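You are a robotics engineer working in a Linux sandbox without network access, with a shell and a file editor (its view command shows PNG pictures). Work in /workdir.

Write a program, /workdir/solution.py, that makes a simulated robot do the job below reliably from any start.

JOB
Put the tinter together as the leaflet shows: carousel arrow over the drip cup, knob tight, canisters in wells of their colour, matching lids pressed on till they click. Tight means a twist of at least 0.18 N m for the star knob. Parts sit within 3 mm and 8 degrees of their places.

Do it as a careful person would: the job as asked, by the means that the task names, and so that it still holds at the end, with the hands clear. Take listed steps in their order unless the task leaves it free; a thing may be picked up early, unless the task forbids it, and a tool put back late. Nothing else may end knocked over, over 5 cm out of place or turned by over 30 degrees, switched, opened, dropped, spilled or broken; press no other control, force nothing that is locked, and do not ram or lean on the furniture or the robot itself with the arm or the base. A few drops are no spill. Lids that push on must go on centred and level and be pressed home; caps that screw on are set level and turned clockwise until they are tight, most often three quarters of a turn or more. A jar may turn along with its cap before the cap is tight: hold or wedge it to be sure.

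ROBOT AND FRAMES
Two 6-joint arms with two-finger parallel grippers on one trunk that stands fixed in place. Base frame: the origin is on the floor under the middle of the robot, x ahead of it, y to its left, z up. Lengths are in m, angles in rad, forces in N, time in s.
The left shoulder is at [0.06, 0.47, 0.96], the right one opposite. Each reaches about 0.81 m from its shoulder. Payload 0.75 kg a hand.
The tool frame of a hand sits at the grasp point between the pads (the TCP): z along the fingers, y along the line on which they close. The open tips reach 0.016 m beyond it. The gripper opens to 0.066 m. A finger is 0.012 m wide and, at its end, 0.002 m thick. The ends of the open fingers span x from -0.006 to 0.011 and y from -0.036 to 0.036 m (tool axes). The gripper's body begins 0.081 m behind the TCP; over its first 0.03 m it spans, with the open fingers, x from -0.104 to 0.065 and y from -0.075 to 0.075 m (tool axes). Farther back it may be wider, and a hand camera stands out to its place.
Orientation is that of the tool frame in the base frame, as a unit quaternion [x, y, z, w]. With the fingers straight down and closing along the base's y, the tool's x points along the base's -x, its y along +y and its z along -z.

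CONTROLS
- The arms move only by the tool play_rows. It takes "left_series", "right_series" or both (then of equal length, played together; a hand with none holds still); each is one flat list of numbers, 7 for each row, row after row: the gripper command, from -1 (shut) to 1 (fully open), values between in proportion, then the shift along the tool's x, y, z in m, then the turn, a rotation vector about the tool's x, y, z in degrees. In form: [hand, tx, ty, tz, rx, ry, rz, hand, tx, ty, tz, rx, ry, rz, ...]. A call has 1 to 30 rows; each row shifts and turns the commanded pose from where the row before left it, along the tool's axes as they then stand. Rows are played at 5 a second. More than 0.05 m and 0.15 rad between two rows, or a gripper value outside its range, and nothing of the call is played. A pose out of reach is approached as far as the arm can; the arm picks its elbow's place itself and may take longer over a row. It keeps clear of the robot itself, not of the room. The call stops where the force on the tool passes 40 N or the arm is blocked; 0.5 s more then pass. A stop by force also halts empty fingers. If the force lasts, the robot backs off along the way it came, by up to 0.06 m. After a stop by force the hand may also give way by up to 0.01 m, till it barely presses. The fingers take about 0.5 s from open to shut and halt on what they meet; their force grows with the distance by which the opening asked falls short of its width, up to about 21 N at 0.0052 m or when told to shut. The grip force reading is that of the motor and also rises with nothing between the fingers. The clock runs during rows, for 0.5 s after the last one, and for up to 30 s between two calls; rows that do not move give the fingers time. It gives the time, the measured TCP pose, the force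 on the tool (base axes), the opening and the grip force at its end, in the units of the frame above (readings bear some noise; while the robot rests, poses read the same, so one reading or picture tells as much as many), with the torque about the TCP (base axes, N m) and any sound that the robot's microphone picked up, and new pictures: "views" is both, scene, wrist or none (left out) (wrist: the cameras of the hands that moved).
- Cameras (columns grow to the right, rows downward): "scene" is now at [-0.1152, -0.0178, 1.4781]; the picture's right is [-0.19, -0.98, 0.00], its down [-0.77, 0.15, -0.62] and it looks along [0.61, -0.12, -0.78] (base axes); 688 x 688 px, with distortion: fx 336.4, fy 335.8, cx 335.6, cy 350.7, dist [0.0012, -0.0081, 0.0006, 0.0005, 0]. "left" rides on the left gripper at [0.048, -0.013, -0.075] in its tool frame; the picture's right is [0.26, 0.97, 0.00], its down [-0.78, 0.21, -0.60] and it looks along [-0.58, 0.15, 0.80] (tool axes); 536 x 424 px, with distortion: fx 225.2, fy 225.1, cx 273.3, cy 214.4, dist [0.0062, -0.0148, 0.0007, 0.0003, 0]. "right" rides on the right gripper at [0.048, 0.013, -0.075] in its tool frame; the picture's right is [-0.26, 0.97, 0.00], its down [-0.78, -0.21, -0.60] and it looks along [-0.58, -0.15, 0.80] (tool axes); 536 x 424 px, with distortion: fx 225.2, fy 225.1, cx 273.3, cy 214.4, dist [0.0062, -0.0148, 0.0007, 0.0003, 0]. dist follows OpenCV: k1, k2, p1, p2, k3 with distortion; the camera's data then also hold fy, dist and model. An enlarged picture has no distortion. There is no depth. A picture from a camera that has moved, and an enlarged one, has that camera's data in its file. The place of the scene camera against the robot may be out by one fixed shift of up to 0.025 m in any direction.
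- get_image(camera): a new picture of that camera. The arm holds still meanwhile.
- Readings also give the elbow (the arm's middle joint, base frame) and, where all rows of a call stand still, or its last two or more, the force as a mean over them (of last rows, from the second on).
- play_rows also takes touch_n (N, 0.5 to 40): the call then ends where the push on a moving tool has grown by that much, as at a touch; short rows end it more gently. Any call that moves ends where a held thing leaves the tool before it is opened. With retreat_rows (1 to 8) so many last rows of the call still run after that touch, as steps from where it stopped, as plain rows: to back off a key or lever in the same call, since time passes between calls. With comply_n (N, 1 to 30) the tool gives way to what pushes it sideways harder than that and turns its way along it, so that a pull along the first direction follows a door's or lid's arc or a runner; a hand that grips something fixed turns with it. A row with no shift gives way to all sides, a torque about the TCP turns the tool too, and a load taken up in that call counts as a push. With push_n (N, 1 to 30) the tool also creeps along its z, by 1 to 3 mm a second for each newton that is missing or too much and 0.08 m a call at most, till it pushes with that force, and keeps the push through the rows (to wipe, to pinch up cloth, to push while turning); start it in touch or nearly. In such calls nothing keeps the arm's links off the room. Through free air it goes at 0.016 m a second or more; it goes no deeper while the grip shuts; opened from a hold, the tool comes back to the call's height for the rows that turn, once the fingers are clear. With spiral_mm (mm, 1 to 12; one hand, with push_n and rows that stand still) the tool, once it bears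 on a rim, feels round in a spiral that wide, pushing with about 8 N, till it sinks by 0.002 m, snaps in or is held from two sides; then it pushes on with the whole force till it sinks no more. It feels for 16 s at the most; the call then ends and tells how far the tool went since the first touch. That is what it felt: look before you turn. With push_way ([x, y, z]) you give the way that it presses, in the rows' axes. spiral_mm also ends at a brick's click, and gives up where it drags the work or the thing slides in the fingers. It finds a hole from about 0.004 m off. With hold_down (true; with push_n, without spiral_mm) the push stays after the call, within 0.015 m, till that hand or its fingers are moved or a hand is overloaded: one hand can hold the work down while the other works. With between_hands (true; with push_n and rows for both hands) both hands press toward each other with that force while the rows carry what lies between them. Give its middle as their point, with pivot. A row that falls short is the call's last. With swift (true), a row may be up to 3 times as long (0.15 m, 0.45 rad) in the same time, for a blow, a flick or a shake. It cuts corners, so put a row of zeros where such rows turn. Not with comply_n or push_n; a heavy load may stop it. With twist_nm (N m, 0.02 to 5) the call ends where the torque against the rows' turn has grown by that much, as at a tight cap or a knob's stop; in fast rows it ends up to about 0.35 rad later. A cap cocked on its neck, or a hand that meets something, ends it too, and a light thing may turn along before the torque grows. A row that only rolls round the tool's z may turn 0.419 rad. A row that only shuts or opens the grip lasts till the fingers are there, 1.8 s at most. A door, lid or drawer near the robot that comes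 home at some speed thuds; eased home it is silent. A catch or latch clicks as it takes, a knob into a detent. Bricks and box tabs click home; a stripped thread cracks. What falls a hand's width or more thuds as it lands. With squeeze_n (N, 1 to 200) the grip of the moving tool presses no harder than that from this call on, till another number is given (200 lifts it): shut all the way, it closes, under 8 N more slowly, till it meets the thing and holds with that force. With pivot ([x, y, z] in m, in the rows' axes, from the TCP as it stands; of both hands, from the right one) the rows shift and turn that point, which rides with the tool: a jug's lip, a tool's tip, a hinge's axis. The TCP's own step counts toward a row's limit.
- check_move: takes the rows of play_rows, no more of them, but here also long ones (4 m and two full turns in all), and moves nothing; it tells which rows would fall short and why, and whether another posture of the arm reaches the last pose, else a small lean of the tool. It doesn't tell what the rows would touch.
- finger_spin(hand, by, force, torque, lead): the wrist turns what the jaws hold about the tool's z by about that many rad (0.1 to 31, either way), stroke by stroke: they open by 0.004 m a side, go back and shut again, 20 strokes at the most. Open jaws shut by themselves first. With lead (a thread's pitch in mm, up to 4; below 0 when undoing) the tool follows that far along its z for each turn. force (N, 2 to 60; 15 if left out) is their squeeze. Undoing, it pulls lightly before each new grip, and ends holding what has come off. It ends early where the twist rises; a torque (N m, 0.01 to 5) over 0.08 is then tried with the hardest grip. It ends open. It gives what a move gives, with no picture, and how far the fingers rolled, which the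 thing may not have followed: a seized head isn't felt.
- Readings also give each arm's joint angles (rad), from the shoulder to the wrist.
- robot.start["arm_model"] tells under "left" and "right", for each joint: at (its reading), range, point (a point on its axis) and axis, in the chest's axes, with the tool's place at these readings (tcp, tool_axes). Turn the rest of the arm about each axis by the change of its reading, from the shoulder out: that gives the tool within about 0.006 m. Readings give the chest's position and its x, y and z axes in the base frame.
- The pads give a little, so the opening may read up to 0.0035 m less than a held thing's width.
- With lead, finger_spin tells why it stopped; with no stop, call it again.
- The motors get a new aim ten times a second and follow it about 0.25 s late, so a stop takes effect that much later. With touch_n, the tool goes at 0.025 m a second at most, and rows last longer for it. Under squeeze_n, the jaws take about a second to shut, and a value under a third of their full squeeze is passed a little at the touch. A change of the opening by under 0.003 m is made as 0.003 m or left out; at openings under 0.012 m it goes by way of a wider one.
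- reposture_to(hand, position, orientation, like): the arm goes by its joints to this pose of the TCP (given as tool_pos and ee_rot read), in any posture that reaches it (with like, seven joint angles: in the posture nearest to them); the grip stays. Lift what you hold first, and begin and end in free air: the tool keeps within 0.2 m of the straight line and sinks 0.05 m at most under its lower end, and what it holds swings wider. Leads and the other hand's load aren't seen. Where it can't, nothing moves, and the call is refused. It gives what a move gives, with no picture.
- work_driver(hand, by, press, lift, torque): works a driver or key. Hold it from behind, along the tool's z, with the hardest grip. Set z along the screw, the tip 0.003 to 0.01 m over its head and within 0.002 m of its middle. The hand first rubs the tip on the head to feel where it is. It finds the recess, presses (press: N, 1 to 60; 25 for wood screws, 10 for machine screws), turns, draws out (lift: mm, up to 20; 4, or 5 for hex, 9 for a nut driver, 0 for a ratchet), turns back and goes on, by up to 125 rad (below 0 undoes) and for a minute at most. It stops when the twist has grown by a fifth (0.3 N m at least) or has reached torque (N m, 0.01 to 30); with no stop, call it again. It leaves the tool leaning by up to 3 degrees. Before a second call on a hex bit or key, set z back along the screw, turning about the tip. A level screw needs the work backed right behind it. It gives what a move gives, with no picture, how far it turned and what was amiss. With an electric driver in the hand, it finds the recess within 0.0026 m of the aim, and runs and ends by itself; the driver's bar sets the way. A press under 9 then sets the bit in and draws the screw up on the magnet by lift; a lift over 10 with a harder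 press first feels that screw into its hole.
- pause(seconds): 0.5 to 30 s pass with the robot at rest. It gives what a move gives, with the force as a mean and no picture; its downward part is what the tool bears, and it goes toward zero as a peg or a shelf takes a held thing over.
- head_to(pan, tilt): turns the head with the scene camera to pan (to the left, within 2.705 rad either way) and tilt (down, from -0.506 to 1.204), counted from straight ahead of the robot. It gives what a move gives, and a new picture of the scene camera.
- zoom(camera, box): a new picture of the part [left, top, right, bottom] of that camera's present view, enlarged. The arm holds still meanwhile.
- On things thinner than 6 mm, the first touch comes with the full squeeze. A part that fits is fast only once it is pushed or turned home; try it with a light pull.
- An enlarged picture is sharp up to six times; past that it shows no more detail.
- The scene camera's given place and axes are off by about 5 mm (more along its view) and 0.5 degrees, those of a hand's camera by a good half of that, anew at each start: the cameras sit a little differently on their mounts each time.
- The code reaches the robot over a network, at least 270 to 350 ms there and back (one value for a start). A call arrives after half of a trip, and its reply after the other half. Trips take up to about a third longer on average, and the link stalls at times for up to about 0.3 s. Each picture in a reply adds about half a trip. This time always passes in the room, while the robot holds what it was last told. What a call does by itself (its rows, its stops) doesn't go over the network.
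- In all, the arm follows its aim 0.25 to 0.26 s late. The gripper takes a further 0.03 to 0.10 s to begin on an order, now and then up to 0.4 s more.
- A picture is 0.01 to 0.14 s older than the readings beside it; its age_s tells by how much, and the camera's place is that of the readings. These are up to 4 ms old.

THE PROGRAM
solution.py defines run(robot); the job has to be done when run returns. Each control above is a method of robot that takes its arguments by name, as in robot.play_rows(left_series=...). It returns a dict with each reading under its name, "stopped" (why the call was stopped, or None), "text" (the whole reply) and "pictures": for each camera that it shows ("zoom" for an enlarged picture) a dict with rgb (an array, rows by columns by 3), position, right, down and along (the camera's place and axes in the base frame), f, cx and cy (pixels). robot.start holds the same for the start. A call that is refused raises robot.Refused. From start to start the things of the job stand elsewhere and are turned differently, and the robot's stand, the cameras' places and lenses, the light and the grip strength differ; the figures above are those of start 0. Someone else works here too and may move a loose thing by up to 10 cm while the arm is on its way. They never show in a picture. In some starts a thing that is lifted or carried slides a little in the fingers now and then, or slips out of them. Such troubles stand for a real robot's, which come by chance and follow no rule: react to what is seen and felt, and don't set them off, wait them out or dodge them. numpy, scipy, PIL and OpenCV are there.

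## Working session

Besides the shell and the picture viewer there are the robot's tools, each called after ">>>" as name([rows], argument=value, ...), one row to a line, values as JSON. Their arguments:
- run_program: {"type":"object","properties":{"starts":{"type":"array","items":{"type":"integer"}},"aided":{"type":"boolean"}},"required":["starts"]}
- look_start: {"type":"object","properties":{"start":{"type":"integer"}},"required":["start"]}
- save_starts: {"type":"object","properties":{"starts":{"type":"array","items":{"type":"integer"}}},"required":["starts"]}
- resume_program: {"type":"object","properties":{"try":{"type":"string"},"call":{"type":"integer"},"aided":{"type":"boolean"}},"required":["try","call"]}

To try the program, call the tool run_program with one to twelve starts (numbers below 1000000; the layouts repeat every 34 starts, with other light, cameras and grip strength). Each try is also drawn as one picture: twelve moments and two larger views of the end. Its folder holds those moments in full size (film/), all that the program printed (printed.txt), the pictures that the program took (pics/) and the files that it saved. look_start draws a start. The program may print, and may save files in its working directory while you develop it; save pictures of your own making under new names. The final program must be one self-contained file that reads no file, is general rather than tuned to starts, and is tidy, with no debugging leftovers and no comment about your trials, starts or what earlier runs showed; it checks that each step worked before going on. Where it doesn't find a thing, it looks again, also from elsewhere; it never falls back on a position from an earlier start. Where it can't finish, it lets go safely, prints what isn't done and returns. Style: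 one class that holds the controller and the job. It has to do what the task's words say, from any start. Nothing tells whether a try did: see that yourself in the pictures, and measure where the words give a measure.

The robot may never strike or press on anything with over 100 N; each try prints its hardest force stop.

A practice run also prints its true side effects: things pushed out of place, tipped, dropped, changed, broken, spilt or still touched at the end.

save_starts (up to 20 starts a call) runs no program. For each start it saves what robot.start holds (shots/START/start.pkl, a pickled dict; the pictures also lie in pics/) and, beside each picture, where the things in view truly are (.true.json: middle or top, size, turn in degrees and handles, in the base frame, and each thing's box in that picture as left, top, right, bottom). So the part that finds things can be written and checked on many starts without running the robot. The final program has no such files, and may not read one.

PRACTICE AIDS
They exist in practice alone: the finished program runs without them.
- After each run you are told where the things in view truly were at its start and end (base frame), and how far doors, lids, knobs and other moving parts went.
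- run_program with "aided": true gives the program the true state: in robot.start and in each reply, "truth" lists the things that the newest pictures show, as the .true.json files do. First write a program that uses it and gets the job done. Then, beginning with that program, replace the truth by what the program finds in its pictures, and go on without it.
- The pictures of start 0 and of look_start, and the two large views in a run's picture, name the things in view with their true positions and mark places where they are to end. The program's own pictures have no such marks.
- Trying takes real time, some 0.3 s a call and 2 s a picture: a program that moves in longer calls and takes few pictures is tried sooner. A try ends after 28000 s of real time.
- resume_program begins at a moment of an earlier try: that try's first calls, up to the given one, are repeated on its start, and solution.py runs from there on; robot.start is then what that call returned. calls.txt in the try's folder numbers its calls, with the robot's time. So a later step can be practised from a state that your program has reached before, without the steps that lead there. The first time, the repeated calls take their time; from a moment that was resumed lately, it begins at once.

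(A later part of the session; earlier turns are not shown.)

```bash
cd /workdir && cat src/e_arm.py src/f_plan.py
```

```text
# ---------------------------------------------------------------- arm geometry

TRUNK_FRONT, TRUNK_TOP = 0.21, 0.845
SOFTNESS = np.array([15, 2.8, 3.0, 14, 8, 0]) * 1e-3
FRICTION = np.array([5, 3, 7, 2.4, 1.9, 4.7]) * 1e-3
FIRST_DOUBT = block_diag(np.eye(6) * 2.3 * DEG, spread(14, 14, 5, .7, .7, .7), spread(1.5, 1.5, 1.5, .7, .7, .7)) ** 2
DRIFT = block_diag(np.eye(6) * 0.04 * DEG, spread(.5, .5, .4, 0, 0, 0), spread(0, 0, 0, .08, .08, .08)) ** 2


def leaning(heading, lean):
    """Tool axes for fingers that lean out toward the heading and close level, the camera on top."""
    return about_z(heading + np.pi) @ about_y(np.pi + lean)


def linkage(model, chest):
    """Lengths and limits of an arm from the robot's own model; its dummy third joint is left out."""
    points, at = np.array(model['point']), model['at']
    upper = points[3] - points[1]
    return Record(shoulder=points[1] + chest, sense=np.sign(model['axis'][0][2]), upper=np.linalg.norm(upper),
                  crook=np.arcsin(np.cross(UP, upper) @ model['axis'][1] / np.linalg.norm(upper)) - at[1],
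                  fore=np.linalg.norm(points[5] - points[3]), hand=np.linalg.norm(model['tcp'] - points[5]),
                  limits=np.delete(model['range'], 2, 0))


def forward(link, q):
    """Tool pose, elbow and wrist for six joint angles."""
    waist = about_z(link.sense * q[0])
    elbow = link.shoulder + waist @ about_y(q[1] + link.crook) @ UP * link.upper
    fore = waist @ about_y(q[1] + q[2])
    wrist = elbow + fore @ UP * link.fore
    axes = fore @ about_z(link.sense * q[3]) @ about_y(q[4]) @ about_z(link.sense * q[5])
    return pose(wrist + axes @ UP * link.hand, axes), elbow, wrist


def joints_for(link, tool):
    """Joint angles for a tool pose, one set for each way to hold the wrist; none if it is out of reach."""
    reach = tool[:3, 3] - tool[:3, 2] * link.hand - link.shoulder
    span = np.linalg.norm(reach)
    if not 0.12 < span < link.upper + link.fore:
        return []
    waist, slope = np.arctan2(reach[1], reach[0]), np.arccos(reach[2] / span)
    upper = slope - np.arccos((span ** 2 + link.upper ** 2 - link.fore ** 2) / (2 * span * link.upper))
    fore = slope + np.arccos((span ** 2 + link.fore ** 2 - link.upper ** 2) / (2 * span * link.fore))
    rest = (about_z(waist) @ about_y(fore)).T @ tool[:3, :3]
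    rolls = link.sense * np.array([np.arctan2(rest[1, 2], rest[0, 2]), np.arctan2(rest[2, 1], -rest[2, 0])])
    start, pitch = [link.sense * waist, upper - link.crook, fore - upper + link.crook], np.arccos(np.clip(rest[2, 2], -1, 1))
    return [np.array([*start, rolls[0], pitch, rolls[1]]),
            np.array([*start, wrapped(rolls[0] + np.pi), -pitch, wrapped(rolls[1] + np.pi)])]


def nearest(postures, like):
    if not postures:
        raise RuntimeError('a pose is out of reach')
    return min((like + wrapped(q - like) for q in postures), key=lambda q: np.abs(q - like).sum())


def true_tool(arm, q, error=None):
    """Where the tool truly is at these readings, given the errors of the joints, the mounting and the hand."""
    error = arm.error if error is None else error
    return nudged(forward(arm.link, q + error[:6])[0], error[6:12], arm.link.shoulder) @ nudged(np.eye(4), error[12:])


def readings_for(arm, tool):
    """The joint readings at which the tool truly has this pose."""
    mounting = nudged(np.eye(4), arm.error[6:12], arm.link.shoulder)
    nominal = inverse(mounting) @ tool @ inverse(nudged(np.eye(4), arm.error[12:]))
    return [q - arm.error[:6] for q in joints_for(arm.link, nominal)]


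def calibrate(arm, slopes, camera, covariance):
    """Kalman update of the arm's errors from where its camera was found to be."""
    expected = slopes @ arm.doubt @ slopes.T
    gain = arm.doubt @ slopes.T @ np.linalg.inv(expected)
    for _ in range(3):
        arm.error = arm.error + gain @ step_between(true_tool(arm, arm.joints) @ arm.mount, camera)
    arm.doubt = arm.doubt - gain @ (expected - covariance) @ gain.T


def give_and_friction(link, q, load):
    """How far the soft joints give under gravity and a downward load on the tool, and how far friction holds them back."""
    def energy(angles):
        tool, elbow, wrist = forward(link, angles)
        hand = 0.8 * (wrist[2] + 0.08 * tool[2, 2]) + 0.12 * carry(tool, (-0.05, 0, -0.11))[2]
        return 9.81 * (0.75 * elbow[2] + 0.35 * wrist[2] + hand) + load * tool[2, 3]

    torques = (energy(q) - np.array([energy(q + change) for change in 1e-4 * np.eye(6)])) / 1e-4
    return SOFTNESS * torques, FRICTION + [0, 1.27e-3 * abs(torques[1]), 0, 0, 0, 0]


def strain(link, q, load):
    """A cost for nearing the torque, about 12 N m, at which the shoulder can no longer lift."""
    return (max(abs(give_and_friction(link, q, load)[0][1]) / SOFTNESS[1] - 11, 0) / 0.35) ** 2


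def awkwardness(link, q):
    """A cost for nearness to joint limits, a straight elbow or a straight wrist; infinite if too near."""
    margins = np.minimum(q - link.limits[:, 0], link.limits[:, 1] - q)
    margins = np.r_[margins - 0.06, q[2] - link.crook - 0.3, abs(q[4]) - 0.2]
    return np.sum((0.08 / (margins + 0.04)) ** 2) if margins.min() > 0 else np.inf


# ---------------------------------------------------------------- room for the hand

def skin(corners, pitch):
    """Points over the faces of the convex solid round the corners (mm)."""
    points = []
    for triangle in corners[ConvexHull(corners).simplices]:
        count = int(np.ptp(triangle, axis=0).max() / pitch * 2) + 1
        points += [np.array([i, j, count - i - j]) @ triangle / count for i in range(count + 1) for j in range(count + 1 - i)]
    cells = np.unique(np.round(np.array(points) / pitch), axis=0, return_index=True)[1]
    return np.vstack([corners, np.array(points)[cells]]) * MM


FINGER_SKIN = np.vstack([skin(FINGER, 9), skin(KNUCKLE, 14)])
HAND_SKIN = np.vstack([skin(np.array(list(product(*sides)), float), 16) for sides in (
    [(-35, 35), (-85, 85), (-130, -68)], [(-104, -30), (-30, 30), (-140, -81)], [(30, 65), (-40, 40), (-115, -75)])])
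PAD, FINGERTIP = np.array([4, 0, 10]) * MM, FINGER[0] * MM


def hand_points(arm, q, opening):
    """Points (x, y, z, radius) that fill out the hand and the forearm.

    The fingertips count as a little higher than they are: they are meant to come near what a part stands on."""
    tool = true_tool(arm, q)
    fingers = np.vstack([(FINGER_SKIN + [0, opening / 2, 0]) * [1, side, 1] for side in (1, -1)])
    raised = np.outer(np.clip(0.4 * fingers[:, 2] + 4 * MM, 0, 8 * MM), UP)
    points = np.vstack([carry(tool, fingers) + raised, carry(tool, HAND_SKIN)])
    _, elbow, wrist = forward(arm.link, q + arm.error[:6])
    limb = np.vstack([np.linspace(elbow, wrist, 9), np.linspace(wrist, carry(tool, [0, 0, -0.13]), 3)])
    return np.vstack([np.c_[points, np.zeros(len(points))], np.c_[limb, np.full(len(limb), 0.045)]])


def gaps_to(bodies, points):
    """The least distance of the points (x, y, z, radius) from each body, then from the table and the trunk.

    The room under the carousel counts as taken, since hands come from above."""
    places, radii = points[:, :3], points[:, 3]
    gaps = np.full(len(bodies), 0.05)
    for index, thing in enumerate(bodies):
        local = carry(inverse(thing.pose), places)
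        near = np.all(np.abs(local - thing.shape.middle) < thing.shape.half + 0.05 + radii[:, None], 1)
        if near.any():
            x, y, z = local[near].T[:, :, None]
            cx, cy, r0, z0, r1, z1 = thing.shape.faces[thing.shape.faces[:, 5] > thing.shape.faces[:, 3], :6].T
            below = z0 - z - (0.07 if thing.kind == 'carousel' else 0)
            apart = [np.maximum(np.hypot(x - cx, y - cy) - np.maximum(r0, r1), np.maximum(below, z - z1))]
            apart += [np.max(local[near] @ normals.T - offsets, 1)[:, None] for normals, offsets, _ in thing.shape.prisms]
            gaps[index] = min(0.05, np.min(np.hstack(apart).min(1) - radii[near]))
    trunk = np.maximum(places[:, 0] - TRUNK_FRONT, places[:, 2] - TRUNK_TOP)
    return np.r_[gaps, np.min(places[:, 2] - radii) - TABLE_Z, np.min(trunk - radii)]


# ---------------------------------------------------------------- choosing grasps

LEANS, STEEP_LEANS, ANY_LEAN = np.arange(0, 61, 10) * DEG, np.array([-50, -40, 40, 50]) * DEG, HEADINGS - 170 * DEG
JAW_ROOM, HOVER, LIFT, RACK_DEPTH, KNOB_PITCH, LID_SNAP = 16 * MM, 20 * MM, 45 * MM, 24 * MM, 1.25 * MM, 3 * MM
WAYSIDE = (0.3, 0.0)
STOCK = {'carousel': 1, 'base': 1, 'leaflet': 1, **{f'{paint} {kind}': 1 for kind in ('canister', 'lid') for paint in WELL_ANGLES},
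         'cup': 1, 'stirrer': 4, 'plunger': 4, 'knob': 1, 'spacer': 1}
STEPS = [[('cup', 'base')], [('carousel', 'base')], [('spacer', 'carousel')], [('knob', 'base')],
         [(paint + ' canister', 'carousel') for paint in WELL_ANGLES],
         *([(name.format(paint), paint + ' canister') for paint in WELL_ANGLES] for name in ('stirrer', '{} lid', 'plunger'))]
LOOSE, SEATED, UNSURE = spread(1.2, 1.2, 0, 0, 0, 3), spread(.5, .5, 0, 0, 0, .5), spread(1, 1, 2, 1, 1, 1)


def is_loose(thing):
    """Whether this is a part that has yet to be fitted."""
    return thing.kind in HANDLING and (thing.seat is None or thing.seat.wayside)


def is_watched(thing):
    """Whether this is a part that may get out of place and that shows well enough to tell."""
    return is_loose(thing) or thing.kind in ('canister', 'lid', 'plunger')


def play_of(thing):
    """How far a thing may be from where the map has it; a stirrer shows too little in its canister to be corrected."""
    if thing.seat:
        return FIXED if thing.kind == 'stirrer' else SEATED
    if lies(thing.pose):
        return tumbled(thing) / 2
    return SEATED if thing.kind == 'base' else LOOSE


def grasp_on(part, lean, heading):
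    """The tool's pose in the frame of the part that it holds."""
    axes = leaning(heading, lean)
    return pose(part.handling.height * UP - axes @ PAD, axes)


def grasps_at(arm, part, frame, rise, obstacles, leans=LEANS):
    """Rows (cost, lean, heading, six joints) for the ways to hold a part at the frame and to lift it by rise."""
    rows = []
    obstacles = [other for other in obstacles
                 if np.linalg.norm(other.pose[:2, 3] - frame[:2, 3]) < 0.25 + other.shape.reach]
    for lean, heading in product(leans, HEADINGS):
        tool = frame @ grasp_on(part, lean, heading)
        slant, roll = np.arccos(np.clip(-tool[2, 2], -1, 1)), np.arcsin(abs(tool[2, 1]) * 0.999)
        if slant > 65 * DEG or roll > 35 * DEG:
            continue
        high = readings_for(arm, shifted(tool, rise * UP))
        for q in readings_for(arm, tool) if high else []:
            cost = max(awkwardness(arm.link, q), awkwardness(arm.link, nearest(high, q)))
            if cost < np.inf:
                gaps = gaps_to(obstacles, hand_points(arm, q, part.handling.width + JAW_ROOM))
                if gaps.min() > 3 * MM:
                    cost += np.sum((7 * MM / gaps) ** 2) + ((slant - 30 * DEG) / (25 * DEG)) ** 2 + (roll / (15 * DEG)) ** 2
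                    rows.append([cost + strain(arm.link, q, part.handling.weight), lean, heading, *q])
    return np.array(rows).reshape(-1, 9)


def best_pair(takes, puts, period):
    """The cheapest way to take a part that also serves to put it down: cost, take, put.

    Without a period the part may be put down at any turn."""
    if not len(takes) or not len(puts):
        return np.inf, None, None
    change = takes[:, None] - puts
    costs = takes[:, :1] + puts[:, 0] + 0.15 * np.sum(change[..., 6:] ** 2, -1)
    costs[np.abs(change[..., 1]) > DEG] = np.inf
    if period:
        costs[np.abs(wrapped(change[..., 2])) > DEG] = np.inf
    take, put = np.unravel_index(costs.argmin(), costs.shape)
    return costs[take, put], takes[take], puts[put]


def cheapest(moves):
    return min(moves, key=lambda move: move.cost, default=Record(cost=np.inf))


def seat_on(host, name, wayside=False):
    """Where a part of this name comes to rest on its host before it is fastened, and how deep it enters there."""
    kind, angle = name.split()[-1], WELL_ANGLES.get(name.split()[0], 0)
    place = {'cup': (RING_OFFSET, 0, 8), 'carousel': (0, 0, 70), 'spacer': (0, 0, 34), 'knob': (0, 0, 120.4),
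             'canister': (WELL_RADIUS * np.cos(angle), WELL_RADIUS * np.sin(angle), 6.4),
             'stirrer': (0, 0, 4), 'lid': (0, 0, 70.8), 'plunger': (BARREL_OFFSET, 0, 3)}[kind]
    local = upright(np.array(place) * MM, angle * (kind == 'canister'))
    return Record(wayside=wayside, host=host, local=local, mouths=HANDLING[kind].mouths, depth=HANDLING[kind].mouths[0])


def seat_at(frame, depth=0.0):
    """A place on the table, or this deep in the rack, where a part rests for a while."""
    return Record(wayside=True, host=None, local=frame, mouths=[depth] if depth else [], depth=depth)


def pose_of(seat):
    return seat.local if seat.host is None else seat.host.pose @ seat.local


def finished_top(base):
    """The carousel and what stands on it, as they will be at the end."""
    bodies = [body('carousel', base.pose @ seat_on(base, 'carousel').local)]
    for paint in WELL_ANGLES:
        canister = body(paint + ' canister', bodies[0].pose @ seat_on(bodies[0], paint + ' canister').local)
        bodies += [canister] + [body(name, canister.pose @ seat_on(canister, name).local) for name in ('stirrer', paint + ' lid', 'plunger')]
    return bodies


def footprint(part):
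    """The radius within which a standing part stays, however it is turned."""
    return np.max(np.abs(part.shape.middle[:2]) + part.shape.half[:2])
```

```bash
cd /workdir && cat src/g_robot.py
```

```text
# ---------------------------------------------------------------- the robot and its job

class Assembler:
    """Drives both arms, keeps the map of the table and works through the leaflet."""

    def __init__(self, robot):
        self.robot, self.things, self.arms = robot, [], []
        self.scene_error, self.last_seen, self.doubted = np.eye(4), {}, []
        self.sounds, self.twists, self.postures, self.shunned = '', [], [], []
        start = robot.start
        for name, side in (('left', 1), ('right', -1)):
            mount = inverse(self.read_tool(start, name)) @ view_of(start['pictures'][name]).given
            self.arms.append(Record(
                name=name, link=linkage(start['arm_model'][name], np.array(start['chest position'])),
                rest=pose([0.34, 0.48 * side, 1.08], leaning(-50 * DEG * side, 45 * DEG)), parked=False,
                given_mount=mount, mount=mount,
                error=np.zeros(18), doubt=FIRST_DOUBT, bias=np.zeros(6), aim=None, jaws=1.0, held=None, grip=None))
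        self.note(start)
        for arm in self.arms:
            self.reset_aim(arm)

    # ---- moving

    @staticmethod
    def read_tool(reply, name):
        return pose(reply[name + '_tool_pos'], Rotation.from_quat(reply[name + '_ee_rot']).as_matrix())

    def note(self, reply):
        """Takes the readings of a reply."""
        for arm in self.arms:
            rough = np.delete(reply[arm.name + '_joint angles'], 2)
            arm.joints = nearest(joints_for(arm.link, self.read_tool(reply, arm.name)) or [rough], rough)
            arm.width = reply[arm.name + '_gripper_width']
            self.follow(arm)
        return reply

    @staticmethod
    def follow(arm):
        arm.tool = true_tool(arm, arm.joints)
        if arm.held:
            arm.held.pose = arm.tool @ arm.grip

    @staticmethod
    def aim_for(arm, q, way, push=0.0):
        """The joints to command so that the arm, moving this way and pushing down so hard, comes to rest at q."""
        give, friction = give_and_friction(arm.link, q, (arm.held.handling.weight if arm.held else 0) - push)
        return q - give + friction * np.clip(way / 2e-3, -1, 1) + arm.bias

    def reset_aim(self, arm):
        """Takes the commanded pose to be the one that holds the arm where it is."""
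        arm.aim = forward(arm.link, self.aim_for(arm, arm.joints, np.zeros(6)))[0]

    @staticmethod
    def rows_to(arm, joints):
        """Rows that take the commanded pose to that of these joints."""
        start, goal, rows = arm.aim, forward(arm.link, joints)[0], []
        step = step_between(start, goal)
        count = int(max(np.linalg.norm(step[:3]) / 0.045, np.linalg.norm(step[3:]) / 0.145)) + 1
        for share in np.arange(1, count + 1) / count:
            change = inverse(arm.aim) @ nudged(start, step * share)
            rows.append([arm.jaws, *change[:3, 3], *rotation_vector(change) / DEG])
            arm.aim = nudged(start, step * share)
        return rows

    def moved(self, arm, reply):
        """Takes the reply to a move, and notices if the part has left the fingers."""
        self.note(reply)
        arm.parked = False
        self.sounds += reply.get('heard') or ''
        if reply['stopped']:
            self.say('STOP', reply['stopped'])  # dev
            self.reset_aim(arm)
        if arm.held and ('left the tool' in (reply['stopped'] or '') or arm.width < arm.held.handling.width - 6 * MM):
            part, arm.held = arm.held, None
            self.forget(part)
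            raise RuntimeError(f'the {part.name} slipped out of the fingers')
        return reply

    def play(self, arm, rows, **options):
        for first in range(0, len(rows), 30):
            series = [float(value) for row in rows[first:first + 30] for value in row]
            reply = self.moved(arm, self.robot.play_rows(**{arm.name + '_series': series}, **options))
            if reply['stopped']:
                break
        return reply

    def glide(self, arm, *goals, pace=0.02, push=0.0, free=True, **options):
        """Moves the tool through the goals on straight lines, by pace for each row. In free air it learns from the miss."""
        tool, q, rows = arm.tool, arm.joints, []
        for goal in goals:
            step = step_between(tool, goal)
            count = int(max(np.linalg.norm(step[:3]) / pace, np.linalg.norm(step[3:]) / 0.125)) + 1
            for share in np.arange(1, count + 1) / count:
                before, q = q, nearest(readings_for(arm, nudged(tool, step * share)), q)
                rows += self.rows_to(arm, self.aim_for(arm, q, (q - before) * count, push))
            tool = goal
        reply = self.play(arm, rows + [[arm.jaws, 0, 0, 0, 0, 0, 0]], **options)
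        self.trace('glide', arm, q, (q - before) * count, free, goal)  # dev
        if free:
            if reply['stopped']:
                raise RuntimeError(f'the {arm.name} arm was stopped: {reply["stopped"]}')
            arm.bias = arm.bias + 0.3 * np.clip(q - arm.joints, -0.01, 0.01)
        return reply

    def press(self, arm, tool, force):
        """Bears down with this force at the tool pose and lets up again, all in one call so that no sound is missed."""
        q = nearest(readings_for(arm, tool), arm.joints)
        pushes = force * np.array([0.2, 0.4, 0.55, 0.7, 0.8, 0.9, 1, 1, 1, 1, 0.6, 0.3, 0])
        self.play(arm, [row for push in pushes for row in self.rows_to(arm, self.aim_for(arm, q, np.zeros(6), push))])
        self.say('  pressed', force, self.sounds, step_between(tool, arm.tool) * 1e3)  # dev

    def set_jaws(self, arm, width, **options):
        arm.jaws = float(np.clip((width + 0.3 * MM) / (33 * MM) - 1, -1, 1)) if width else -1.0
        return self.play(arm, [[arm.jaws, 0, 0, 0, 0, 0, 0]], **options)

    def swing(self, arm, q):
        """Goes to q on a straight line of the joints; by rows where the robot finds no way by itself."""
        def lag():
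            return np.linalg.norm(true_tool(arm, q)[:3, 3] - arm.tool[:3, 3])

        aim = self.aim_for(arm, q, q - arm.joints)
        tool = forward(arm.link, aim)[0]
        try:
            reply = self.robot.reposture_to(hand=arm.name, position=tool[:3, 3].tolist(), like=np.insert(aim, 2, 0).tolist(),
                                            orientation=Rotation.from_matrix(tool[:3, :3]).as_quat().tolist())
            arm.aim = tool
            self.moved(arm, reply)
        except self.robot.Refused:
            self.say('refused', arm.joints * 10, q * 10)  # dev
            path = np.linspace(arm.joints, q, int(np.abs(q - arm.joints).max() / 0.1) + 2)[1:]
            reply = self.play(arm, [row for stop in path for row in self.rows_to(arm, self.aim_for(arm, stop, q - arm.joints))])
        if not reply['stopped'] and lag() > 0.03:
            reply = self.moved(arm, self.robot.pause(seconds=2))
        if reply['stopped'] or lag() > 0.03:
            raise RuntimeError(f'the {arm.name} arm was held up: {reply["stopped"]}')

    def room_at(self, arm, q):
        """The least gap between the arm, with what it holds, and anything else."""
        points = hand_points(arm, q, arm.width)
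        if arm.held:
            rims = carry(true_tool(arm, q) @ arm.grip, outline(arm.held.shape, UP, 10 * MM)[0])
            points = np.vstack([points, np.c_[rims, np.zeros(len(rims))]])
        return gaps_to([thing for thing in self.things if thing is not arm.held], points).min()

    @staticmethod
    def raised(arm, q, height):
        """Joints with the tool this much higher: straight up where the arm reaches, else by lifting its shoulder."""
        for lift in np.linspace(0, height / 0.6, 5):
            tool = true_tool(arm, q - lift * np.eye(6)[1])
            postures = readings_for(arm, pose(true_tool(arm, q)[:3, 3] + height * UP, tool[:3, :3]))
            if postures and awkwardness(arm.link, nearest(postures, q)) < np.inf and np.abs(nearest(postures, q) - q).max() < 1:
                return nearest(postures, q)
        return q - height / 0.6 * np.eye(6)[1]

    def travel(self, arm, goal):
        """Goes to the joints of the goal in short swings, by way of raised places where that is needed to keep well clear."""
        start = arm.joints
        ends = [(true_tool(arm, q), self.room_at(arm, q)) for q in (start, goal)]

        def clear(q, margin):
            steps = [(step_between(end, true_tool(arm, q)), room) for end, room in ends]
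            wanted = min(0.75 * room - MM + 0.25 * max(np.linalg.norm(step[:2]) + 0.1 * np.linalg.norm(step[3:]) - 0.025, 0)
                         for step, room in steps)
            return self.room_at(arm, q) > min(wanted, margin)

        def divided(stops, pitch):
            return [q for a, b in zip(stops, stops[1:]) for q in np.linspace(a, b, int(np.abs(b - a).max() / pitch) + 2)[1:]]

        heights = sorted(product((0, 0.04, 0.08, 0.13, 0.2, 0.3), repeat=2), key=lambda pair: sum(pair) + max(pair))
        for margin, (first, last) in product((0.048, 0.025), heights):
            stops = [start] + [self.raised(arm, q, height) for q, height in ((start, first), (goal, last)) if height] + [goal]
            if all(clear(q, margin) for q in divided(stops, 0.03)):
                self.say('  travel', margin, first, last)  # dev
                for q in divided(stops, 1.4):
                    self.swing(arm, q)
                return
        raise RuntimeError(f'the {arm.name} arm has no free way')

    def other(self, arm):
        return self.arms[arm is self.arms[0]]

    def park(self, arm):
        if not arm.parked:
            self.travel(arm, min(readings_for(arm, arm.rest), key=lambda q: abs(q[3])))
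            arm.parked = True

    # ---- seeing

    def picture(self, camera, box=None):
        if box is None:
            return view_of(self.robot.get_image(camera=camera)['pictures'][camera])
        return view_of(self.robot.zoom(camera=camera, box=[float(edge) for edge in box])['pictures']['zoom'])

    def table_view(self):
        """The table as the scene camera shows it, in three enlargements."""
        wide = view_of(self.robot.start['pictures']['scene'])
        half, size = 0.36 * wide.focal[0], np.array(wide.blind.shape[::-1])
        middles = np.clip(project(wide, wide.given, [(0.5, y, 0.78) for y in (-0.05, 0.3, -0.4)]), half, size - half)
        return panorama([self.picture('scene', [*middle - half, *middle + half]) for middle in middles])

    def named(self, name):
        return [thing for thing in self.things if thing.name == name]

    def forget(self, thing):
        """Takes a thing off the map, together with what sat on it."""
        for other in [other for other in self.things if other.seat and other.seat.host is thing]:
            self.forget(other)
        self.things = [other for other in self.things if other is not thing]
        self.last_seen[thing.name] = thing.pose[:3, 3]

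    def seek(self, view, camera, names, doubted=()):
        """Adds the missing things of these names that the view shows, standing or fallen, except for doubted sightings."""
        for name in names:
            missing = STOCK[name] - len(self.named(name))
            found = search(view, camera, self.things, name, missing) if missing else []
            sure = best_apart([thing for thing in found if thing.score > 0.4 or name not in self.last_seen], self.things, missing)
            if len(sure) < missing:
                found += search_fallen(view, camera, self.things + sure, name, missing - len(sure))
            if name in self.last_seen and missing:  # dev
                self.say('  seek', name, *[(round(t.score, 2), np.round(t.pose[:3, 3], 3).tolist(), round(t.pose[2, 2], 1)) for t in sorted(found, key=lambda t: -t.score)[:4]])  # dev
            self.things += [thing for thing in best_apart(found, self.things, missing)
                            if not any(np.allclose(thing.pose[:3, 2:], other.pose[:3, 2:], atol=[0.2, 0.004]) for other in doubted)]

    def map_afresh(self, view, camera):
        """Finds everything, and from that the camera's true pose."""
        for names in (('carousel', 'base'), STOCK):
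            self.seek(view, camera, names)
            spreads = dict.fromkeys(range(len(self.things)), spread(20, 20, 0, 0, 0, 5))
            camera, _ = fit([view], camera, spread(0, 0, 15, .5, .5, 0), self.things, spreads, (5, 4, 3, 2))
        return camera

    def check_map(self, view, camera):
        """Forgets what is no longer in its place; returns the camera's true pose."""
        spreads = {index: play_of(thing) for index, thing in enumerate(self.things)}
        camera, _ = fit([view], camera, spread(1, 1, 1, .1, .1, .1), self.things, spreads, (3, 2))
        scores = [thing.support * colour_support(view, camera, self.things, index) for index, thing in enumerate(self.things)]
        for thing, score in list(zip(self.things, scores)):
            self.say('  survey', thing.name, int(thing.seen), thing.support, score, bool(thing.seat))  # dev
            thing.excused, thing.missed = thing.excused or thing.missed, False
            if is_watched(thing) and score < (0.02 if thing.seat else 0.12) and thing.seen > 12:
                self.forget(thing)
        return camera

    def survey(self):
        """Maps the table with both arms out of the way: keeps what is still in its place and seeks the rest."""
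        for arm in self.arms:
            self.park(arm)
        view = self.table_view()
        camera = self.scene_error @ view.given
        balance(view, camera)
        camera = self.check_map(view, camera) if self.things else self.map_afresh(view, camera)
        self.scene_error = camera @ inverse(view.given)
        self.seek(view, camera, STOCK, self.doubted)
        places = [plunger.pose[:2, 3] for plunger in self.named('plunger') if stands(plunger.pose)]
        if len(places) > 1 and not self.named('rack'):
            along = np.linalg.svd(places - np.mean(places, 0))[2][0]
            self.things.append(body('rack', upright([*np.mean(places, 0), TABLE_Z], np.arctan2(along[1], along[0]) + np.pi / 2)))
        self.shown('survey', view, camera)  # dev

    def scout(self, name):
        """Looks for a missing thing with the hands' cameras: from over its last place first, then over the rest of the table."""
        last = self.last_seen.get(name, np.array([0.5, 0, TABLE_Z]))
        spots = table_spots(0.22, (0.3, 0.8), (-0.55, 0.5))
        for spot in [last, *sorted(spots, key=lambda other: np.linalg.norm(other - last))]:
            aloft = body('cup', pose([*spot[:2], TABLE_Z + 0.2]))
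            ways = [(way, arm) for arm in self.arms for way in grasps_at(arm, aloft, aloft.pose, 0, self.things, LEANS[3:])]
            if ways:
                way, arm = min(ways, key=lambda option: option[0][0])
                self.park(self.other(arm))
                self.travel(arm, way[3:])
                self.set_jaws(arm, 66 * MM)
                view, camera = self.look(arm)
                balance(view, camera)
                self.seek(view, camera, [name])
                self.shown('scout', view, camera)  # dev
                if len(self.named(name)) == STOCK[name]:
                    return

    def find_camera(self, arm):
        """Finds how the hand's camera sits, and then where the arm truly is."""
        view = self.picture(arm.name)
        mount, support = find_mount(view, arm.mount, arm.width)
        self.say('mount', arm.name, step_between(arm.mount, mount) * 1e3, support)  # dev
        arm.mount = mount
        self.look(arm)

    def look(self, arm, unsure=None):
        """Corrects the arm, the things in view and the held part's place in the fingers from the hand's camera.

        The height and tilt of the unsure part are measured too. Returns the view and the camera's pose."""
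        view = self.picture(arm.name)
        mask_fingers(view, arm.mount, arm.width)
        arm.joints = nearest(joints_for(arm.link, view.given @ inverse(arm.given_mount)) or [arm.joints], arm.joints)
        self.follow(arm)
        before = arm.tool @ arm.mount  # dev
        if not (arm.held and arm.held.handling.blinding):
            self.find_arm(arm, view, unsure)
        camera = arm.tool @ arm.mount
        old = arm.held and arm.held.pose  # dev
        if arm.held:
            self.find_held(arm, view, camera)
        self.looked(arm, [view], before, camera, step_between(old, arm.held.pose) if arm.held else 0)  # dev
        return view, camera

    def find_arm(self, arm, view, unsure):
        """Fits the map to the view, learns the arm's errors from that and marks the parts that fail to show."""
        camera = arm.tool @ arm.mount
        arm.doubt = arm.doubt + DRIFT
        slopes = np.transpose([step_between(camera, true_tool(arm, arm.joints, arm.error + change) @ arm.mount)
                               for change in 1e-5 * np.eye(18)]) / 1e-5
        doubt = np.linalg.cholesky(slopes @ arm.doubt @ slopes.T)
        spreads = {index: UNSURE if thing is unsure else play_of(thing) for index, thing in enumerate(self.things)
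                   if thing is not arm.held and thing.kind != 'leaflet'}
        if np.linalg.norm(doubt[:3]) > 2 * MM:
            edges = visible_edges(view, camera, self.things, spreads)
            camera = nudged(camera, -rough_step(view, camera, edges, camera[:3, 3], doubt))
            if arm.held:
                arm.held.pose = camera @ inverse(arm.mount) @ arm.grip
        camera, covariance = fit([view], camera, doubt, self.things, spreads, (7, 4, 2, 2))
        calibrate(arm, slopes, camera, covariance)
        self.follow(arm)
        for thing in self.things:
            thing.missed |= is_watched(thing) and thing is not arm.held and not thing.excused and thing.seen > 30 and thing.support < 0.05

    def find_held(self, arm, view, camera):
        """Measures how the part sits in the fingers; if it isn't seen where it was, it is sought farther down."""
        part, start, trials = arm.held, arm.held.pose, []
        axes = np.column_stack([np.cross(arm.tool[:3, 1], start[:3, 2]), arm.tool[:3, 1], start[:3, 2]])
        slide = spread(1.5, .4, 1, .3, 1, 2, axes, -part.handling.height * start[:3, 2])
        for drop in np.array([0, 3, 6, 9, 13, 18]) * MM:
            part.pose = shifted(start, -drop * UP)
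            fit([view], camera, FIXED, self.things, {self.things.index(part): slide}, (7, 4, 2, 2))
            trials.append((part.support - 0.2 * (drop > 0), part.pose))
            if trials[0][0] > 0.5 or part.seen < 9:
                break
        part.pose = max(trials, key=lambda trial: trial[0])[1]
        arm.grip = inverse(arm.tool) @ part.pose
```

```bash
cd /workdir && sed -n 1,230p src/h_job.py
```

```text
    # ---- planning

    def grasps(self, *setting):
        """As grasps_at; postures like those that have just led to a mishap cost more."""
        ways = grasps_at(*setting)
        for q in self.shunned:
            ways[:, 0] += 1.5 * np.exp(-np.sum((ways[:, 3:] - q) ** 2, 1) / 0.3)
        return ways

    def places_for(self, part, seat, leans=None):
        """For each arm, the ways to hold the part at the seat."""
        frame = pose_of(seat)
        obstacles = [thing for thing in self.things if thing is not part] + [body(part.name, frame)]
        if leans is None:
            leans = LEANS if stands(part.pose) else ANY_LEAN if lies(frame) else np.r_[-LEANS[1:], LEANS]
        return {arm.name: self.grasps(arm, part, frame, seat.depth + HOVER, obstacles, leans) for arm in self.arms}

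    def takes(self, parts):
        """For each arm and part, the ways to take it."""
        return [(arm, part, self.grasps(arm, part, part.pose, LIFT, self.things, LEANS if stands(part.pose) else ANY_LEAN))
                for arm in self.arms for part in parts]

    def free_spots(self, part, radius, near=WAYSIDE):
        """Yields places on the table with this much room for the part, the nearest first."""
        base = self.named('base')[0]
        spots = table_spots(0.02, (0.3, 0.7), base.pose[1, 3] + np.array([-0.52, 0.53]))
        others, chosen = [thing for thing in self.things if thing is not part], []
        if part.kind != 'carousel':
            others += finished_top(base)[:1]
        for spot in spots[np.argsort(np.linalg.norm(spots[:, :2] - near, axis=1))]:
            if all(np.linalg.norm(spot - other) > 0.05 for other in chosen):
                if np.delete(gaps_to(others, np.array([[*spot + z * UP, radius] for z in (0.005, 0.07)])), -2).min() >= 0:
                    chosen.append(spot)
                    yield spot

    def waysides(self, part):
        """Seats where the part can stand for a while; a plunger stands only in a barrel."""
        if part.kind == 'plunger':
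            taken = [other.seat.host for other in self.named('plunger') if other.seat]
            return [seat_on(host, 'plunger', wayside=True) for host in self.things if host.kind == 'canister' and host not in taken]
        return [seat_at(upright(spot)) for spot in islice(self.free_spots(part, footprint(part) + 0.02), 5)]

    @staticmethod
    def moves(takes, puts, seat, extra=0.0):
        """The best move to the seat for each of the takes that has one."""
        pairs = [best_pair(ways, puts[arm.name], part.handling.period) for arm, part, ways in takes]
        return [Record(cost=cost + extra, take=take, put=put, arm=arm, part=part, seat=seat)
                for (cost, take, put), (arm, part, _) in zip(pairs, takes) if cost + extra < np.inf]

    def plan(self, parts, seat):
        """Moves toward the seat for one of these like parts; by way of a wayside if no one grasp serves well."""
        takes = self.takes(parts)
        if not any(len(ways) for _, _, ways in takes):
            return []
        part, period = parts[0], parts[0].handling.period
        puts = self.places_for(part, seat)
        moves = self.moves(takes, {name: ways[ways[:, 1] >= 0] for name, ways in puts.items()}, seat)
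        if cheapest(moves).cost > 9:
            for wayside in self.waysides(part):
                stops = self.places_for(part, wayside)
                for turn in HEADINGS if period else [0]:
                    turned = {name: ways - turn * np.eye(9)[2] for name, ways in stops.items()}
                    onward = min(best_pair(turned[name], puts[name], period)[0] for name in puts)
                    stop = Record(**{**vars(wayside), 'local': wayside.local @ upright([0, 0, 0], turn)})
                    moves += self.moves(takes, turned, stop, 3 + (onward if stands(part.pose) else min(onward, 8)))
        if cheapest(moves).cost > 25 and not stands(part.pose):
            moves += self.plan_laying(part, takes)
        return moves

    def plan_laying(self, part, takes):
        """Moves that lay a fallen part down elsewhere, turned so that it can be stood up from there."""
        moves, rest = [], FALLEN[part.kind][0]
        rest = rest @ upright([0, 0, 0], roll_of(part.pose) - roll_of(rest))
        for spot, yaw in product(islice(self.free_spots(part, part.shape.reach + 0.03, (0.4, 0)), 2), HEADINGS[::3]):
            stop = seat_at(upright(spot, yaw) @ rest)
            onward = min(ways[:, 0].min(initial=np.inf) for ways in self.places_for(part, stop, STEEP_LEANS).values())
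            if onward < 8:
                moves += self.moves(takes, self.places_for(part, stop), stop, 20 + 2 * onward)
        return moves

    def plan_aside(self, part, near=WAYSIDE):
        """Moves that stand a part out of the way, as near to this place as there is room."""
        takes = self.takes([part])
        stops = (seat_at(upright(spot)) for room in (0.045, 0.025) for spot in self.free_spots(part, footprint(part) + room, near))
        return list(islice((move for stop in stops for move in self.moves(takes, self.places_for(part, stop), stop)), 5))

    def plan_room(self, hemmed):
        """Moves that take away the nearest loose neighbour of a part that no hand can get at."""
        middle = carry(hemmed.pose, hemmed.shape.middle)
        gaps = [(np.linalg.norm(part.pose[:2, 3] - middle[:2]), part) for part in self.things
                if is_loose(part) and stands(part.pose) and part.kind != 'plunger' and part is not hemmed]
        for gap, part in sorted(gaps, key=lambda pair: pair[0]):
            if gap < 0.15 and (moves := self.plan_aside(part)):
                return moves
        return []

    def plan_strokes(self, knob):
        """The arm, the first grasp and the angle of the best stroke for turning the knob."""
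        options = []
        for arm in self.arms:
            ways = self.grasps(arm, knob, knob.pose, LIFT, self.things, np.r_[-LEANS[2:], LEANS[2:]])
            for way in ways:
                last, cost = way, way[0]
                for angle in HEADINGS[1:13]:
                    onward = ways[(ways[:, 1] == way[1]) & (np.abs(wrapped(ways[:, 2] - way[2] + angle)) < DEG)
                                  & (np.abs(ways[:, 3:] - last[3:]).max(1) < 0.45)]
                    if not len(onward):
                        break
                    last, cost = onward[0], max(cost, onward[0, 0])
                    options.append((cost + 8 / angle, arm, way, angle))
        if not options:
            raise RuntimeError('no hand can turn the knob')
        return min(options, key=lambda option: option[0])[1:]

    def in_the_way(self):
        """A loose part that the finished carousel would hit or leave out of reach, if there is one."""
        top = finished_top(self.named('base')[0])
        for part in self.things:
            gap = np.linalg.norm(part.pose[:2, 3] - top[0].pose[:2, 3]) - footprint(top[0]) - footprint(part)
            if is_loose(part) and part.kind not in ('carousel', 'plunger') and gap < 0.06:
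                costs = [grasps_at(arm, part, part.pose, LIFT, self.things + top)[:, 0].min(initial=99) for arm in self.arms]
                if gap < 0.012 or min(costs) > 3:
                    return part
        return None

    # ---- taking and putting

    def expect_order(self):
        for thing in self.things:
            if thing.missed:
                raise RuntimeError(f'the {thing.name} seems to have been moved')

    def confirm(self, part, view, camera):
        """Makes sure that a loose part is as the map has it, seeking it close by if it fits the view badly."""
        if part.kind == 'lid' and not lies(part.pose) and other_side_shows(view, camera, part) > 0.5:
            settle(part, turned_over(part))
            raise RuntimeError(f'the {part.name} lies the other way up')
        if part.seen > 8 and part.support < 0.6 and stands(part.pose):
            trial = refitted(view, camera, [thing for thing in self.things if thing is not part], part)
            self.say('  refit', part.name, part.support, trial.support, step_between(part.pose, trial.pose) * 1e3)  # dev
            if trial.support > max(part.support + 0.1, 0.45):
                part.pose, part.support = trial.pose, trial.support
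        if part.seen > 8 and part.support < 0.25:
            self.doubted.append(part)
            self.forget(part)
            raise RuntimeError(f'the {part.name} is not where it was')

    def approach(self, arm, part, tool, like, opening):
        """Brings the open hand down to the part, to the pose that tool() gives, looking on the way."""
        self.postures.append(like)
        self.park(self.other(arm))
        self.travel(arm, nearest(readings_for(arm, shifted(tool(), LIFT * UP)), like))
        self.set_jaws(arm, opening)
        for heights in ([0.022], [0.008, 0]):
            view, camera = self.look(arm)
            if part.seat is None:
                self.confirm(part, view, camera)
            self.expect_order()
            self.glide(arm, *(shifted(tool(), height * UP) for height in heights), pace=0.012)

    def take(self, arm, part, way):
        """Grips the part and lifts it."""
        data = part.handling

        def grasp():
            tool = part.pose @ grasp_on(part, *way[1:3])
            tips = carry(tool, [FINGER[k] * MM + [0, side * (data.width + JAW_ROOM) / 2, 0] for k in (0, 1) for side in (1, -1)])
            return shifted(tool, max(TABLE_Z - tips[:, 2].min(), 0) * UP)

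        self.approach(arm, part, grasp, way[3:], data.width + JAW_ROOM)
        self.set_jaws(arm, 0, squeeze_n=200)
        self.say('  width %.1f' % (arm.width * 1e3), 'miss', step_between(grasp(), arm.tool) * 1e3, int(part.seen), part.support)  # dev
        if abs(arm.width - data.width) > 5 * MM:
            raise RuntimeError(f'the fingers missed the {part.name}')
        grip = inverse(arm.tool) @ part.pose
        arm.held, arm.grip = part, shifted(grip, [0, -carry(grip, data.height * UP)[1], 0])
        home = part.seat or seat_at(part.pose, RACK_DEPTH * (part.kind == 'plunger' and stands(part.pose)))
        arm.home, part.seat, self.sounds = (home, 0, way[3:]), None, ''
        self.look(arm)
        self.glide(arm, shifted(arm.tool, 0.01 * UP), shifted(arm.tool, max(LIFT, home.depth + HOVER) * UP), pace=0.012)
        self.look(arm)

    def put(self, arm, seat, turn, like):
        """Brings the held part to the seat, lowers it in stage by stage and lets go."""
        part = arm.held

        def frame():
            return pose_of(seat) @ upright([0, 0, 0], turn)

        def over(height, aside=0.0):
            return shifted(frame(), height * UP + aside) @ inverse(arm.grip)

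        def offset():
            return part.pose[:3, 3] - frame()[:3, 3]

        self.postures.append(like)
        self.travel(arm, nearest(readings_for(arm, over(seat.depth + HOVER)), like))
        self.look(arm)
        if seat is not arm.home[0]:
            self.expect_order()
        self.glide(arm, over(seat.depth + 8 * MM), pace=8 * MM)
        self.look(arm)
        entered = all(self.enter(arm, mouth, over, offset) for mouth in seat.mouths)
        for push in (3, 6) if entered else ():
            self.glide(arm, over(min(offset()[2], 8 * MM)), over(0), pace=6 * MM, free=False, push=push)
            self.look(arm)
            self.say('  seen', step_between(frame(), part.pose) * 1e3)  # dev
            if offset()[2] < 2.5 * MM:
                break
        if not entered or offset()[2] > 12 * MM:
            self.glide(arm, over(seat.depth + HOVER), pace=0.012, free=False)
            raise RuntimeError(f'the {part.name} does not go into its place')
        self.let_go(arm, seat, frame())

    def enter(self, arm, mouth, over, offset):
        """Lowers the held part through a mouth; tells if it went in. Where it catches, it is lifted and aimed at the
        likeliest place that is left, allowing for how far off the arm tends to land and for the way a rim has tipped it."""
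        spots = np.mgrid[-14:15, -14:15, 0:1].reshape(3, -1).T * 0.25 * MM
        belief, aside, misses = np.exp(-np.linalg.norm(spots, axis=1) / (0.6 * MM)), np.zeros(3), []
        for attempt in range(16):
            if attempt or offset()[2] > mouth + 12 * MM:
                self.glide(arm, over(mouth + 6 * MM, aside), pace=8 * MM, free=False)
                self.look(arm)
            self.say('  above', mouth * 1e3, offset() * 1e3, aside * 1e3)  # dev
            grip = arm.grip
            if self.glide(arm, over(mouth + 2 * MM, aside), over(mouth - 6 * MM, aside), pace=3 * MM, free=False)['stopped']:
                break
            self.look(arm)
            self.say('  PECK', arm.held.name, mouth * 1e3, attempt, offset() * 1e3)  # dev
```

```bash
cd /workdir && sed -n 230,460p src/h_job.py
```

```text
            self.say('  PECK', arm.held.name, mouth * 1e3, attempt, offset() * 1e3)  # dev
            if offset()[2] < max(mouth - 3 * MM, mouth / 2) + min(0.3 * attempt, 1.2) * MM:
                return True
            landed, tipped = offset() * [1, 1, 0], arm.tool[:3, :3] @ (arm.grip - grip)[:3, 3]
            misses.append(landed - aside)
            belief *= 1 - 0.85 * np.exp(-np.sum((spots - landed) ** 2, 1) / (0.7 * MM) ** 2)
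            belief *= 1 + 0.7 * np.tanh((spots - landed) @ tipped / (0.7 * MM) ** 2)
            aside = spots[belief.argmax()] - np.sum(misses, 0) / (len(misses) + 0.5)
        return False

    def let_go(self, arm, seat, frame):
        """Opens the hand, lifts it clear and checks that the part has stayed; the black parts show too little for that."""
        part = arm.held
        self.glide(arm, arm.tool, free=False)
        arm.held, part.seat = None, seat if seat.host else None
        settle(part, frame)
        self.set_jaws(arm, part.handling.width + JAW_ROOM)
        self.glide(arm, shifted(arm.tool, 0.01 * UP), shifted(arm.tool, LIFT * UP), pace=0.012)
        self.look(arm, part)
        miss, part.pose = step_between(frame, part.pose), frame
        self.say('  left', miss * 1e3, int(part.seen), part.support)  # dev
        if part.kind not in ('knob', 'stirrer') and seat.host:
            if part.seen > 8 and (part.support < 0.25 or miss[2] > 4.5 * MM):
                part.seat = seat_on(seat.host, part.name, wayside=True)
                raise RuntimeError(f'the {part.name} does not sit in its place')
            part.pose = nudged(frame, miss * [1, 1, 0, 0, 0, 1])

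    def rehearse(self, move):
        """Looks at the seat with the empty hand, from where it will later hold a part that hides the seat."""
        arm, seat = move.arm, move.seat

        def over(height):
            return shifted(pose_of(seat) @ grasp_on(move.part, *move.put[1:3]), height * UP)

        self.postures.append(move.put[3:])
        self.park(self.other(arm))
        self.travel(arm, nearest(readings_for(arm, over(seat.depth + HOVER)), move.put[3:]))
        self.set_jaws(arm, 66 * MM)
        for height in (seat.depth, seat.mouths[1]):
            self.look(arm)
            self.glide(arm, over(height))
        self.look(arm)

    def make(self, moves):
        """Makes the cheapest of the moves."""
        if not moves:
            raise RuntimeError('no hand can bring the part to its place')
        move = cheapest(moves)
        self.say(move.part.name, move.arm.name, 'lean/heading', move.take[1:3] / DEG, move.put[2] / DEG, 'cost', move.take[0], move.put[0], move.seat.local[:3, 2:].T * [[1], [1e3]] if move.seat.wayside else 'final')  # dev
        if move.part.handling.blinding and move.seat.host:
            self.rehearse(move)
            sighting = move.arm.error, move.seat.host.pose
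            self.take(move.arm, move.part, move.take)
            move.arm.error, move.seat.host.pose = sighting
            self.follow(move.arm)
        else:
            self.take(move.arm, move.part, move.take)
        self.put(move.arm, move.seat, move.put[2] - move.take[2], move.put[3:])

    # ---- fastening

    def tighten(self, knob):
        """Turns the knob clockwise, stroke by stroke, till the pads slip on it at well over the twist that is asked."""
        arm, way, angle = self.plan_strokes(knob)
        self.say('strokes', arm.name, way[1:3] / DEG, angle / DEG, way[0], way[3:])  # dev
        axes, spacer, twists = knob.pose[:3, :3], self.named('spacer')[0], self.twists

        def grasp(turn=0.0):
            return pose(knob.pose[:3, 3], axes) @ grasp_on(knob, way[1], way[2] - turn)

        def gap():
            return knob.pose[2, 3] - spacer.pose[2, 3] - 2 * spacer.shape.half[2]

        self.approach(arm, knob, grasp, way[3:], knob.handling.width + JAW_ROOM)
        turns = np.linspace(0, angle, int(angle / 0.12) + 2)
        for _ in range(int(20 * np.pi / angle)):
            self.set_jaws(arm, 0, squeeze_n=25)
            if abs(arm.width - knob.handling.width) > 5 * MM:
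                raise RuntimeError('the fingers missed the knob')
            reply = self.glide(arm, *map(grasp, turns[1:]), free=False, push=1)
            twists.append(reply[arm.name + '_wrist_torque'][2])
            self.say('stroke', len(twists), arm.width * 1e3, reply[arm.name + '_grasp_force'], step_between(grasp(angle), arm.tool) * 1e3, 'T', np.array(reply[arm.name + '_wrist_torque']) * 100, self.heard(reply))  # dev
            knob.pose = shifted(knob.pose, -min(angle / (2 * np.pi) * KNOB_PITCH, gap()) * UP)
            self.set_jaws(arm, 40 * MM)
            self.glide(arm, *map(grasp, turns[-2::-1]))
            if len(twists) > 4 and min(twists[-2:]) > np.median(twists) + 0.2:
                break
        else:
            raise RuntimeError('the knob does not get tight')
        self.glide(arm, shifted(arm.tool, 0.01 * UP), shifted(arm.tool, LIFT * UP), pace=0.012)
        self.say('  gap', gap() * 1e3)  # dev
        knob.pose, knob.fast = shifted(knob.pose, -gap() * UP), True

    def press_home(self, lid):
        """Presses the lid with a fingertip on each side of the stirrer, harder each time, till it is heard to snap."""
        ways = [(way[0] + np.abs(way[3:] - arm.joints).sum(), arm, way) for arm, _, ways in self.takes([lid]) for way in ways]
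        if not ways:
            raise RuntimeError(f'no hand can press the {lid.name}')
        _, arm, way = min(ways, key=lambda option: option[0])
        axes = lid.pose[:3, :3] @ leaning(way[2], way[1])

        def tips(height):
            return pose(lid.pose[:3, 3] + (2 * lid.shape.half[2] + height) * UP - axes @ FINGERTIP, axes)

        self.approach(arm, lid, lambda: tips(5 * MM), way[3:], 20 * MM)
        for force in (25, 34, 44, 56, 70, 85):
            self.press(arm, tips(0), force)
            lid.fast = 'snap' in self.sounds or 'click' in self.sounds
            if lid.fast:
                break
        self.glide(arm, tips(10 * MM), tips(LIFT), pace=0.012)
        if not lid.fast:
            lid.seat = seat_on(lid.seat.host, lid.name, wayside=True)
            raise RuntimeError(f'the {lid.name} does not click')
        lid.pose = shifted(lid.pose, -LID_SNAP * UP)

    # ---- the job

    def fitted(self, name, host):
        """The part of this name that sits on the host, if there is one."""
        return next((part for part in self.named(name) if not is_loose(part) and part.seat.host.name == host), None)

    def done(self, name, host):
        part = self.fitted(name, host)
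        if name == 'knob' and part and self.cfg.get('loose'):  # dev
            return True  # dev
        return part is not None and (part.fast or part.kind not in ('knob', 'lid'))

    def advance(self, name, host):
        """Makes one move toward having a part of this name fitted to the host."""
        if part := self.fitted(name, host):
            return (self.tighten if name == 'knob' else self.press_home)(part)
        parts = [part for part in self.named(name) if is_loose(part)]
        if not parts or not self.named(host):
            raise RuntimeError(f'the {host if parts else name} is not to be seen')
        seat = seat_on(self.named(host)[0], name)
        moves = self.plan([part for part in parts if stands(part.pose)], seat)
        for part, grip in product(parts, [HANDLING[parts[0].kind]] + [MID_SHAFT] * (name == 'stirrer')):
            if not moves and not stands(part.pose):
                part.handling = grip
                moves = self.plan([part], seat)
        if name == 'carousel' and moves and not cheapest(moves).seat.wayside and (part := self.in_the_way()):
            moves = self.plan_aside(part, part.pose[:2, 3]) or moves
        return self.make(moves or self.plan_room(parts[0]))

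    def withdraw(self, arm):
        """After a mishap: puts back what the hand holds, or failing that sets it down where it is, and lifts the hand clear."""
        if arm.held:
            try:
                self.put(arm, *arm.home)
            except RuntimeError as mishap:
                print(f'While putting it back: {mishap}.')
                self.say('MISHAP', 'in withdrawing', mishap)  # dev
        if arm.held:
            with suppress(RuntimeError):
                for _ in range(8):
                    self.glide(arm, shifted(arm.tool, -max(self.room_at(arm, arm.joints), 0) * UP), free=False)
        if arm.held:
            self.forget(arm.held)
            arm.held = None
        if not arm.parked:
            self.set_jaws(arm, arm.width + JAW_ROOM)
            self.swing(arm, self.raised(arm, arm.joints, LIFT))

    def work_through(self, step):
        """Fits the parts of one step of the leaflet. After a mishap it maps the table anew and goes on with the next."""
        self.doubted, self.shunned, trouble, mishaps, searches = [], [], False, 0, 0
        for _ in range(14 + 6 * len(step)):
            if mishaps > 8 + 2 * len(step):
                break
            try:
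                if trouble:
                    for arm in self.arms:
                        self.withdraw(arm)
                    self.survey()
                trouble, left = False, self.undone([step])
                self.checkpoint(0)  # dev
                if not left:
                    return
                name, host = left[mishaps % len(left)]
                for needed in (host, name):
                    if len(self.named(needed)) < STOCK[needed] and searches < 3:
                        self.scout(needed)
                        searches += len(self.named(needed)) < STOCK[needed]
                self.advance(name, host)
            except RuntimeError as mishap:
                print(f'Trouble: {mishap}.')
                self.say('MISHAP', mishap)  # dev
                self.shunned += self.postures[-1:]
                trouble, mishaps = True, mishaps + 1
        raise RuntimeError(f'the {step[0][0].split()[-1]} step could not be finished')

    def prepare(self):
        self.survey()
        for arm in self.arms:
            self.find_camera(arm)

    def undone(self, steps=STEPS):
        return [(name, host) for step in steps for name, host in step if not self.done(name, host)]

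    def assemble(self):
        """Works through the leaflet, checks the result with the hands clear and makes good what has come undone."""
        try:
            self.prepare()
            for _ in range(3):
                for step in STEPS:
                    self.work_through(step)
                self.survey()
                if not self.undone():
                    print('The tinter is assembled.')
                    return
        except (RuntimeError, self.robot.Refused) as trouble:
            print(f'Giving up: {trouble}.')
        for arm in self.arms:
            with suppress(RuntimeError, self.robot.Refused):
                self.withdraw(arm)
                self.park(arm)
        print('Not done:', ', '.join(f'{name} on the {host}' for name, host in self.undone()))


def run(robot):
    Assembler(robot).assemble()
```

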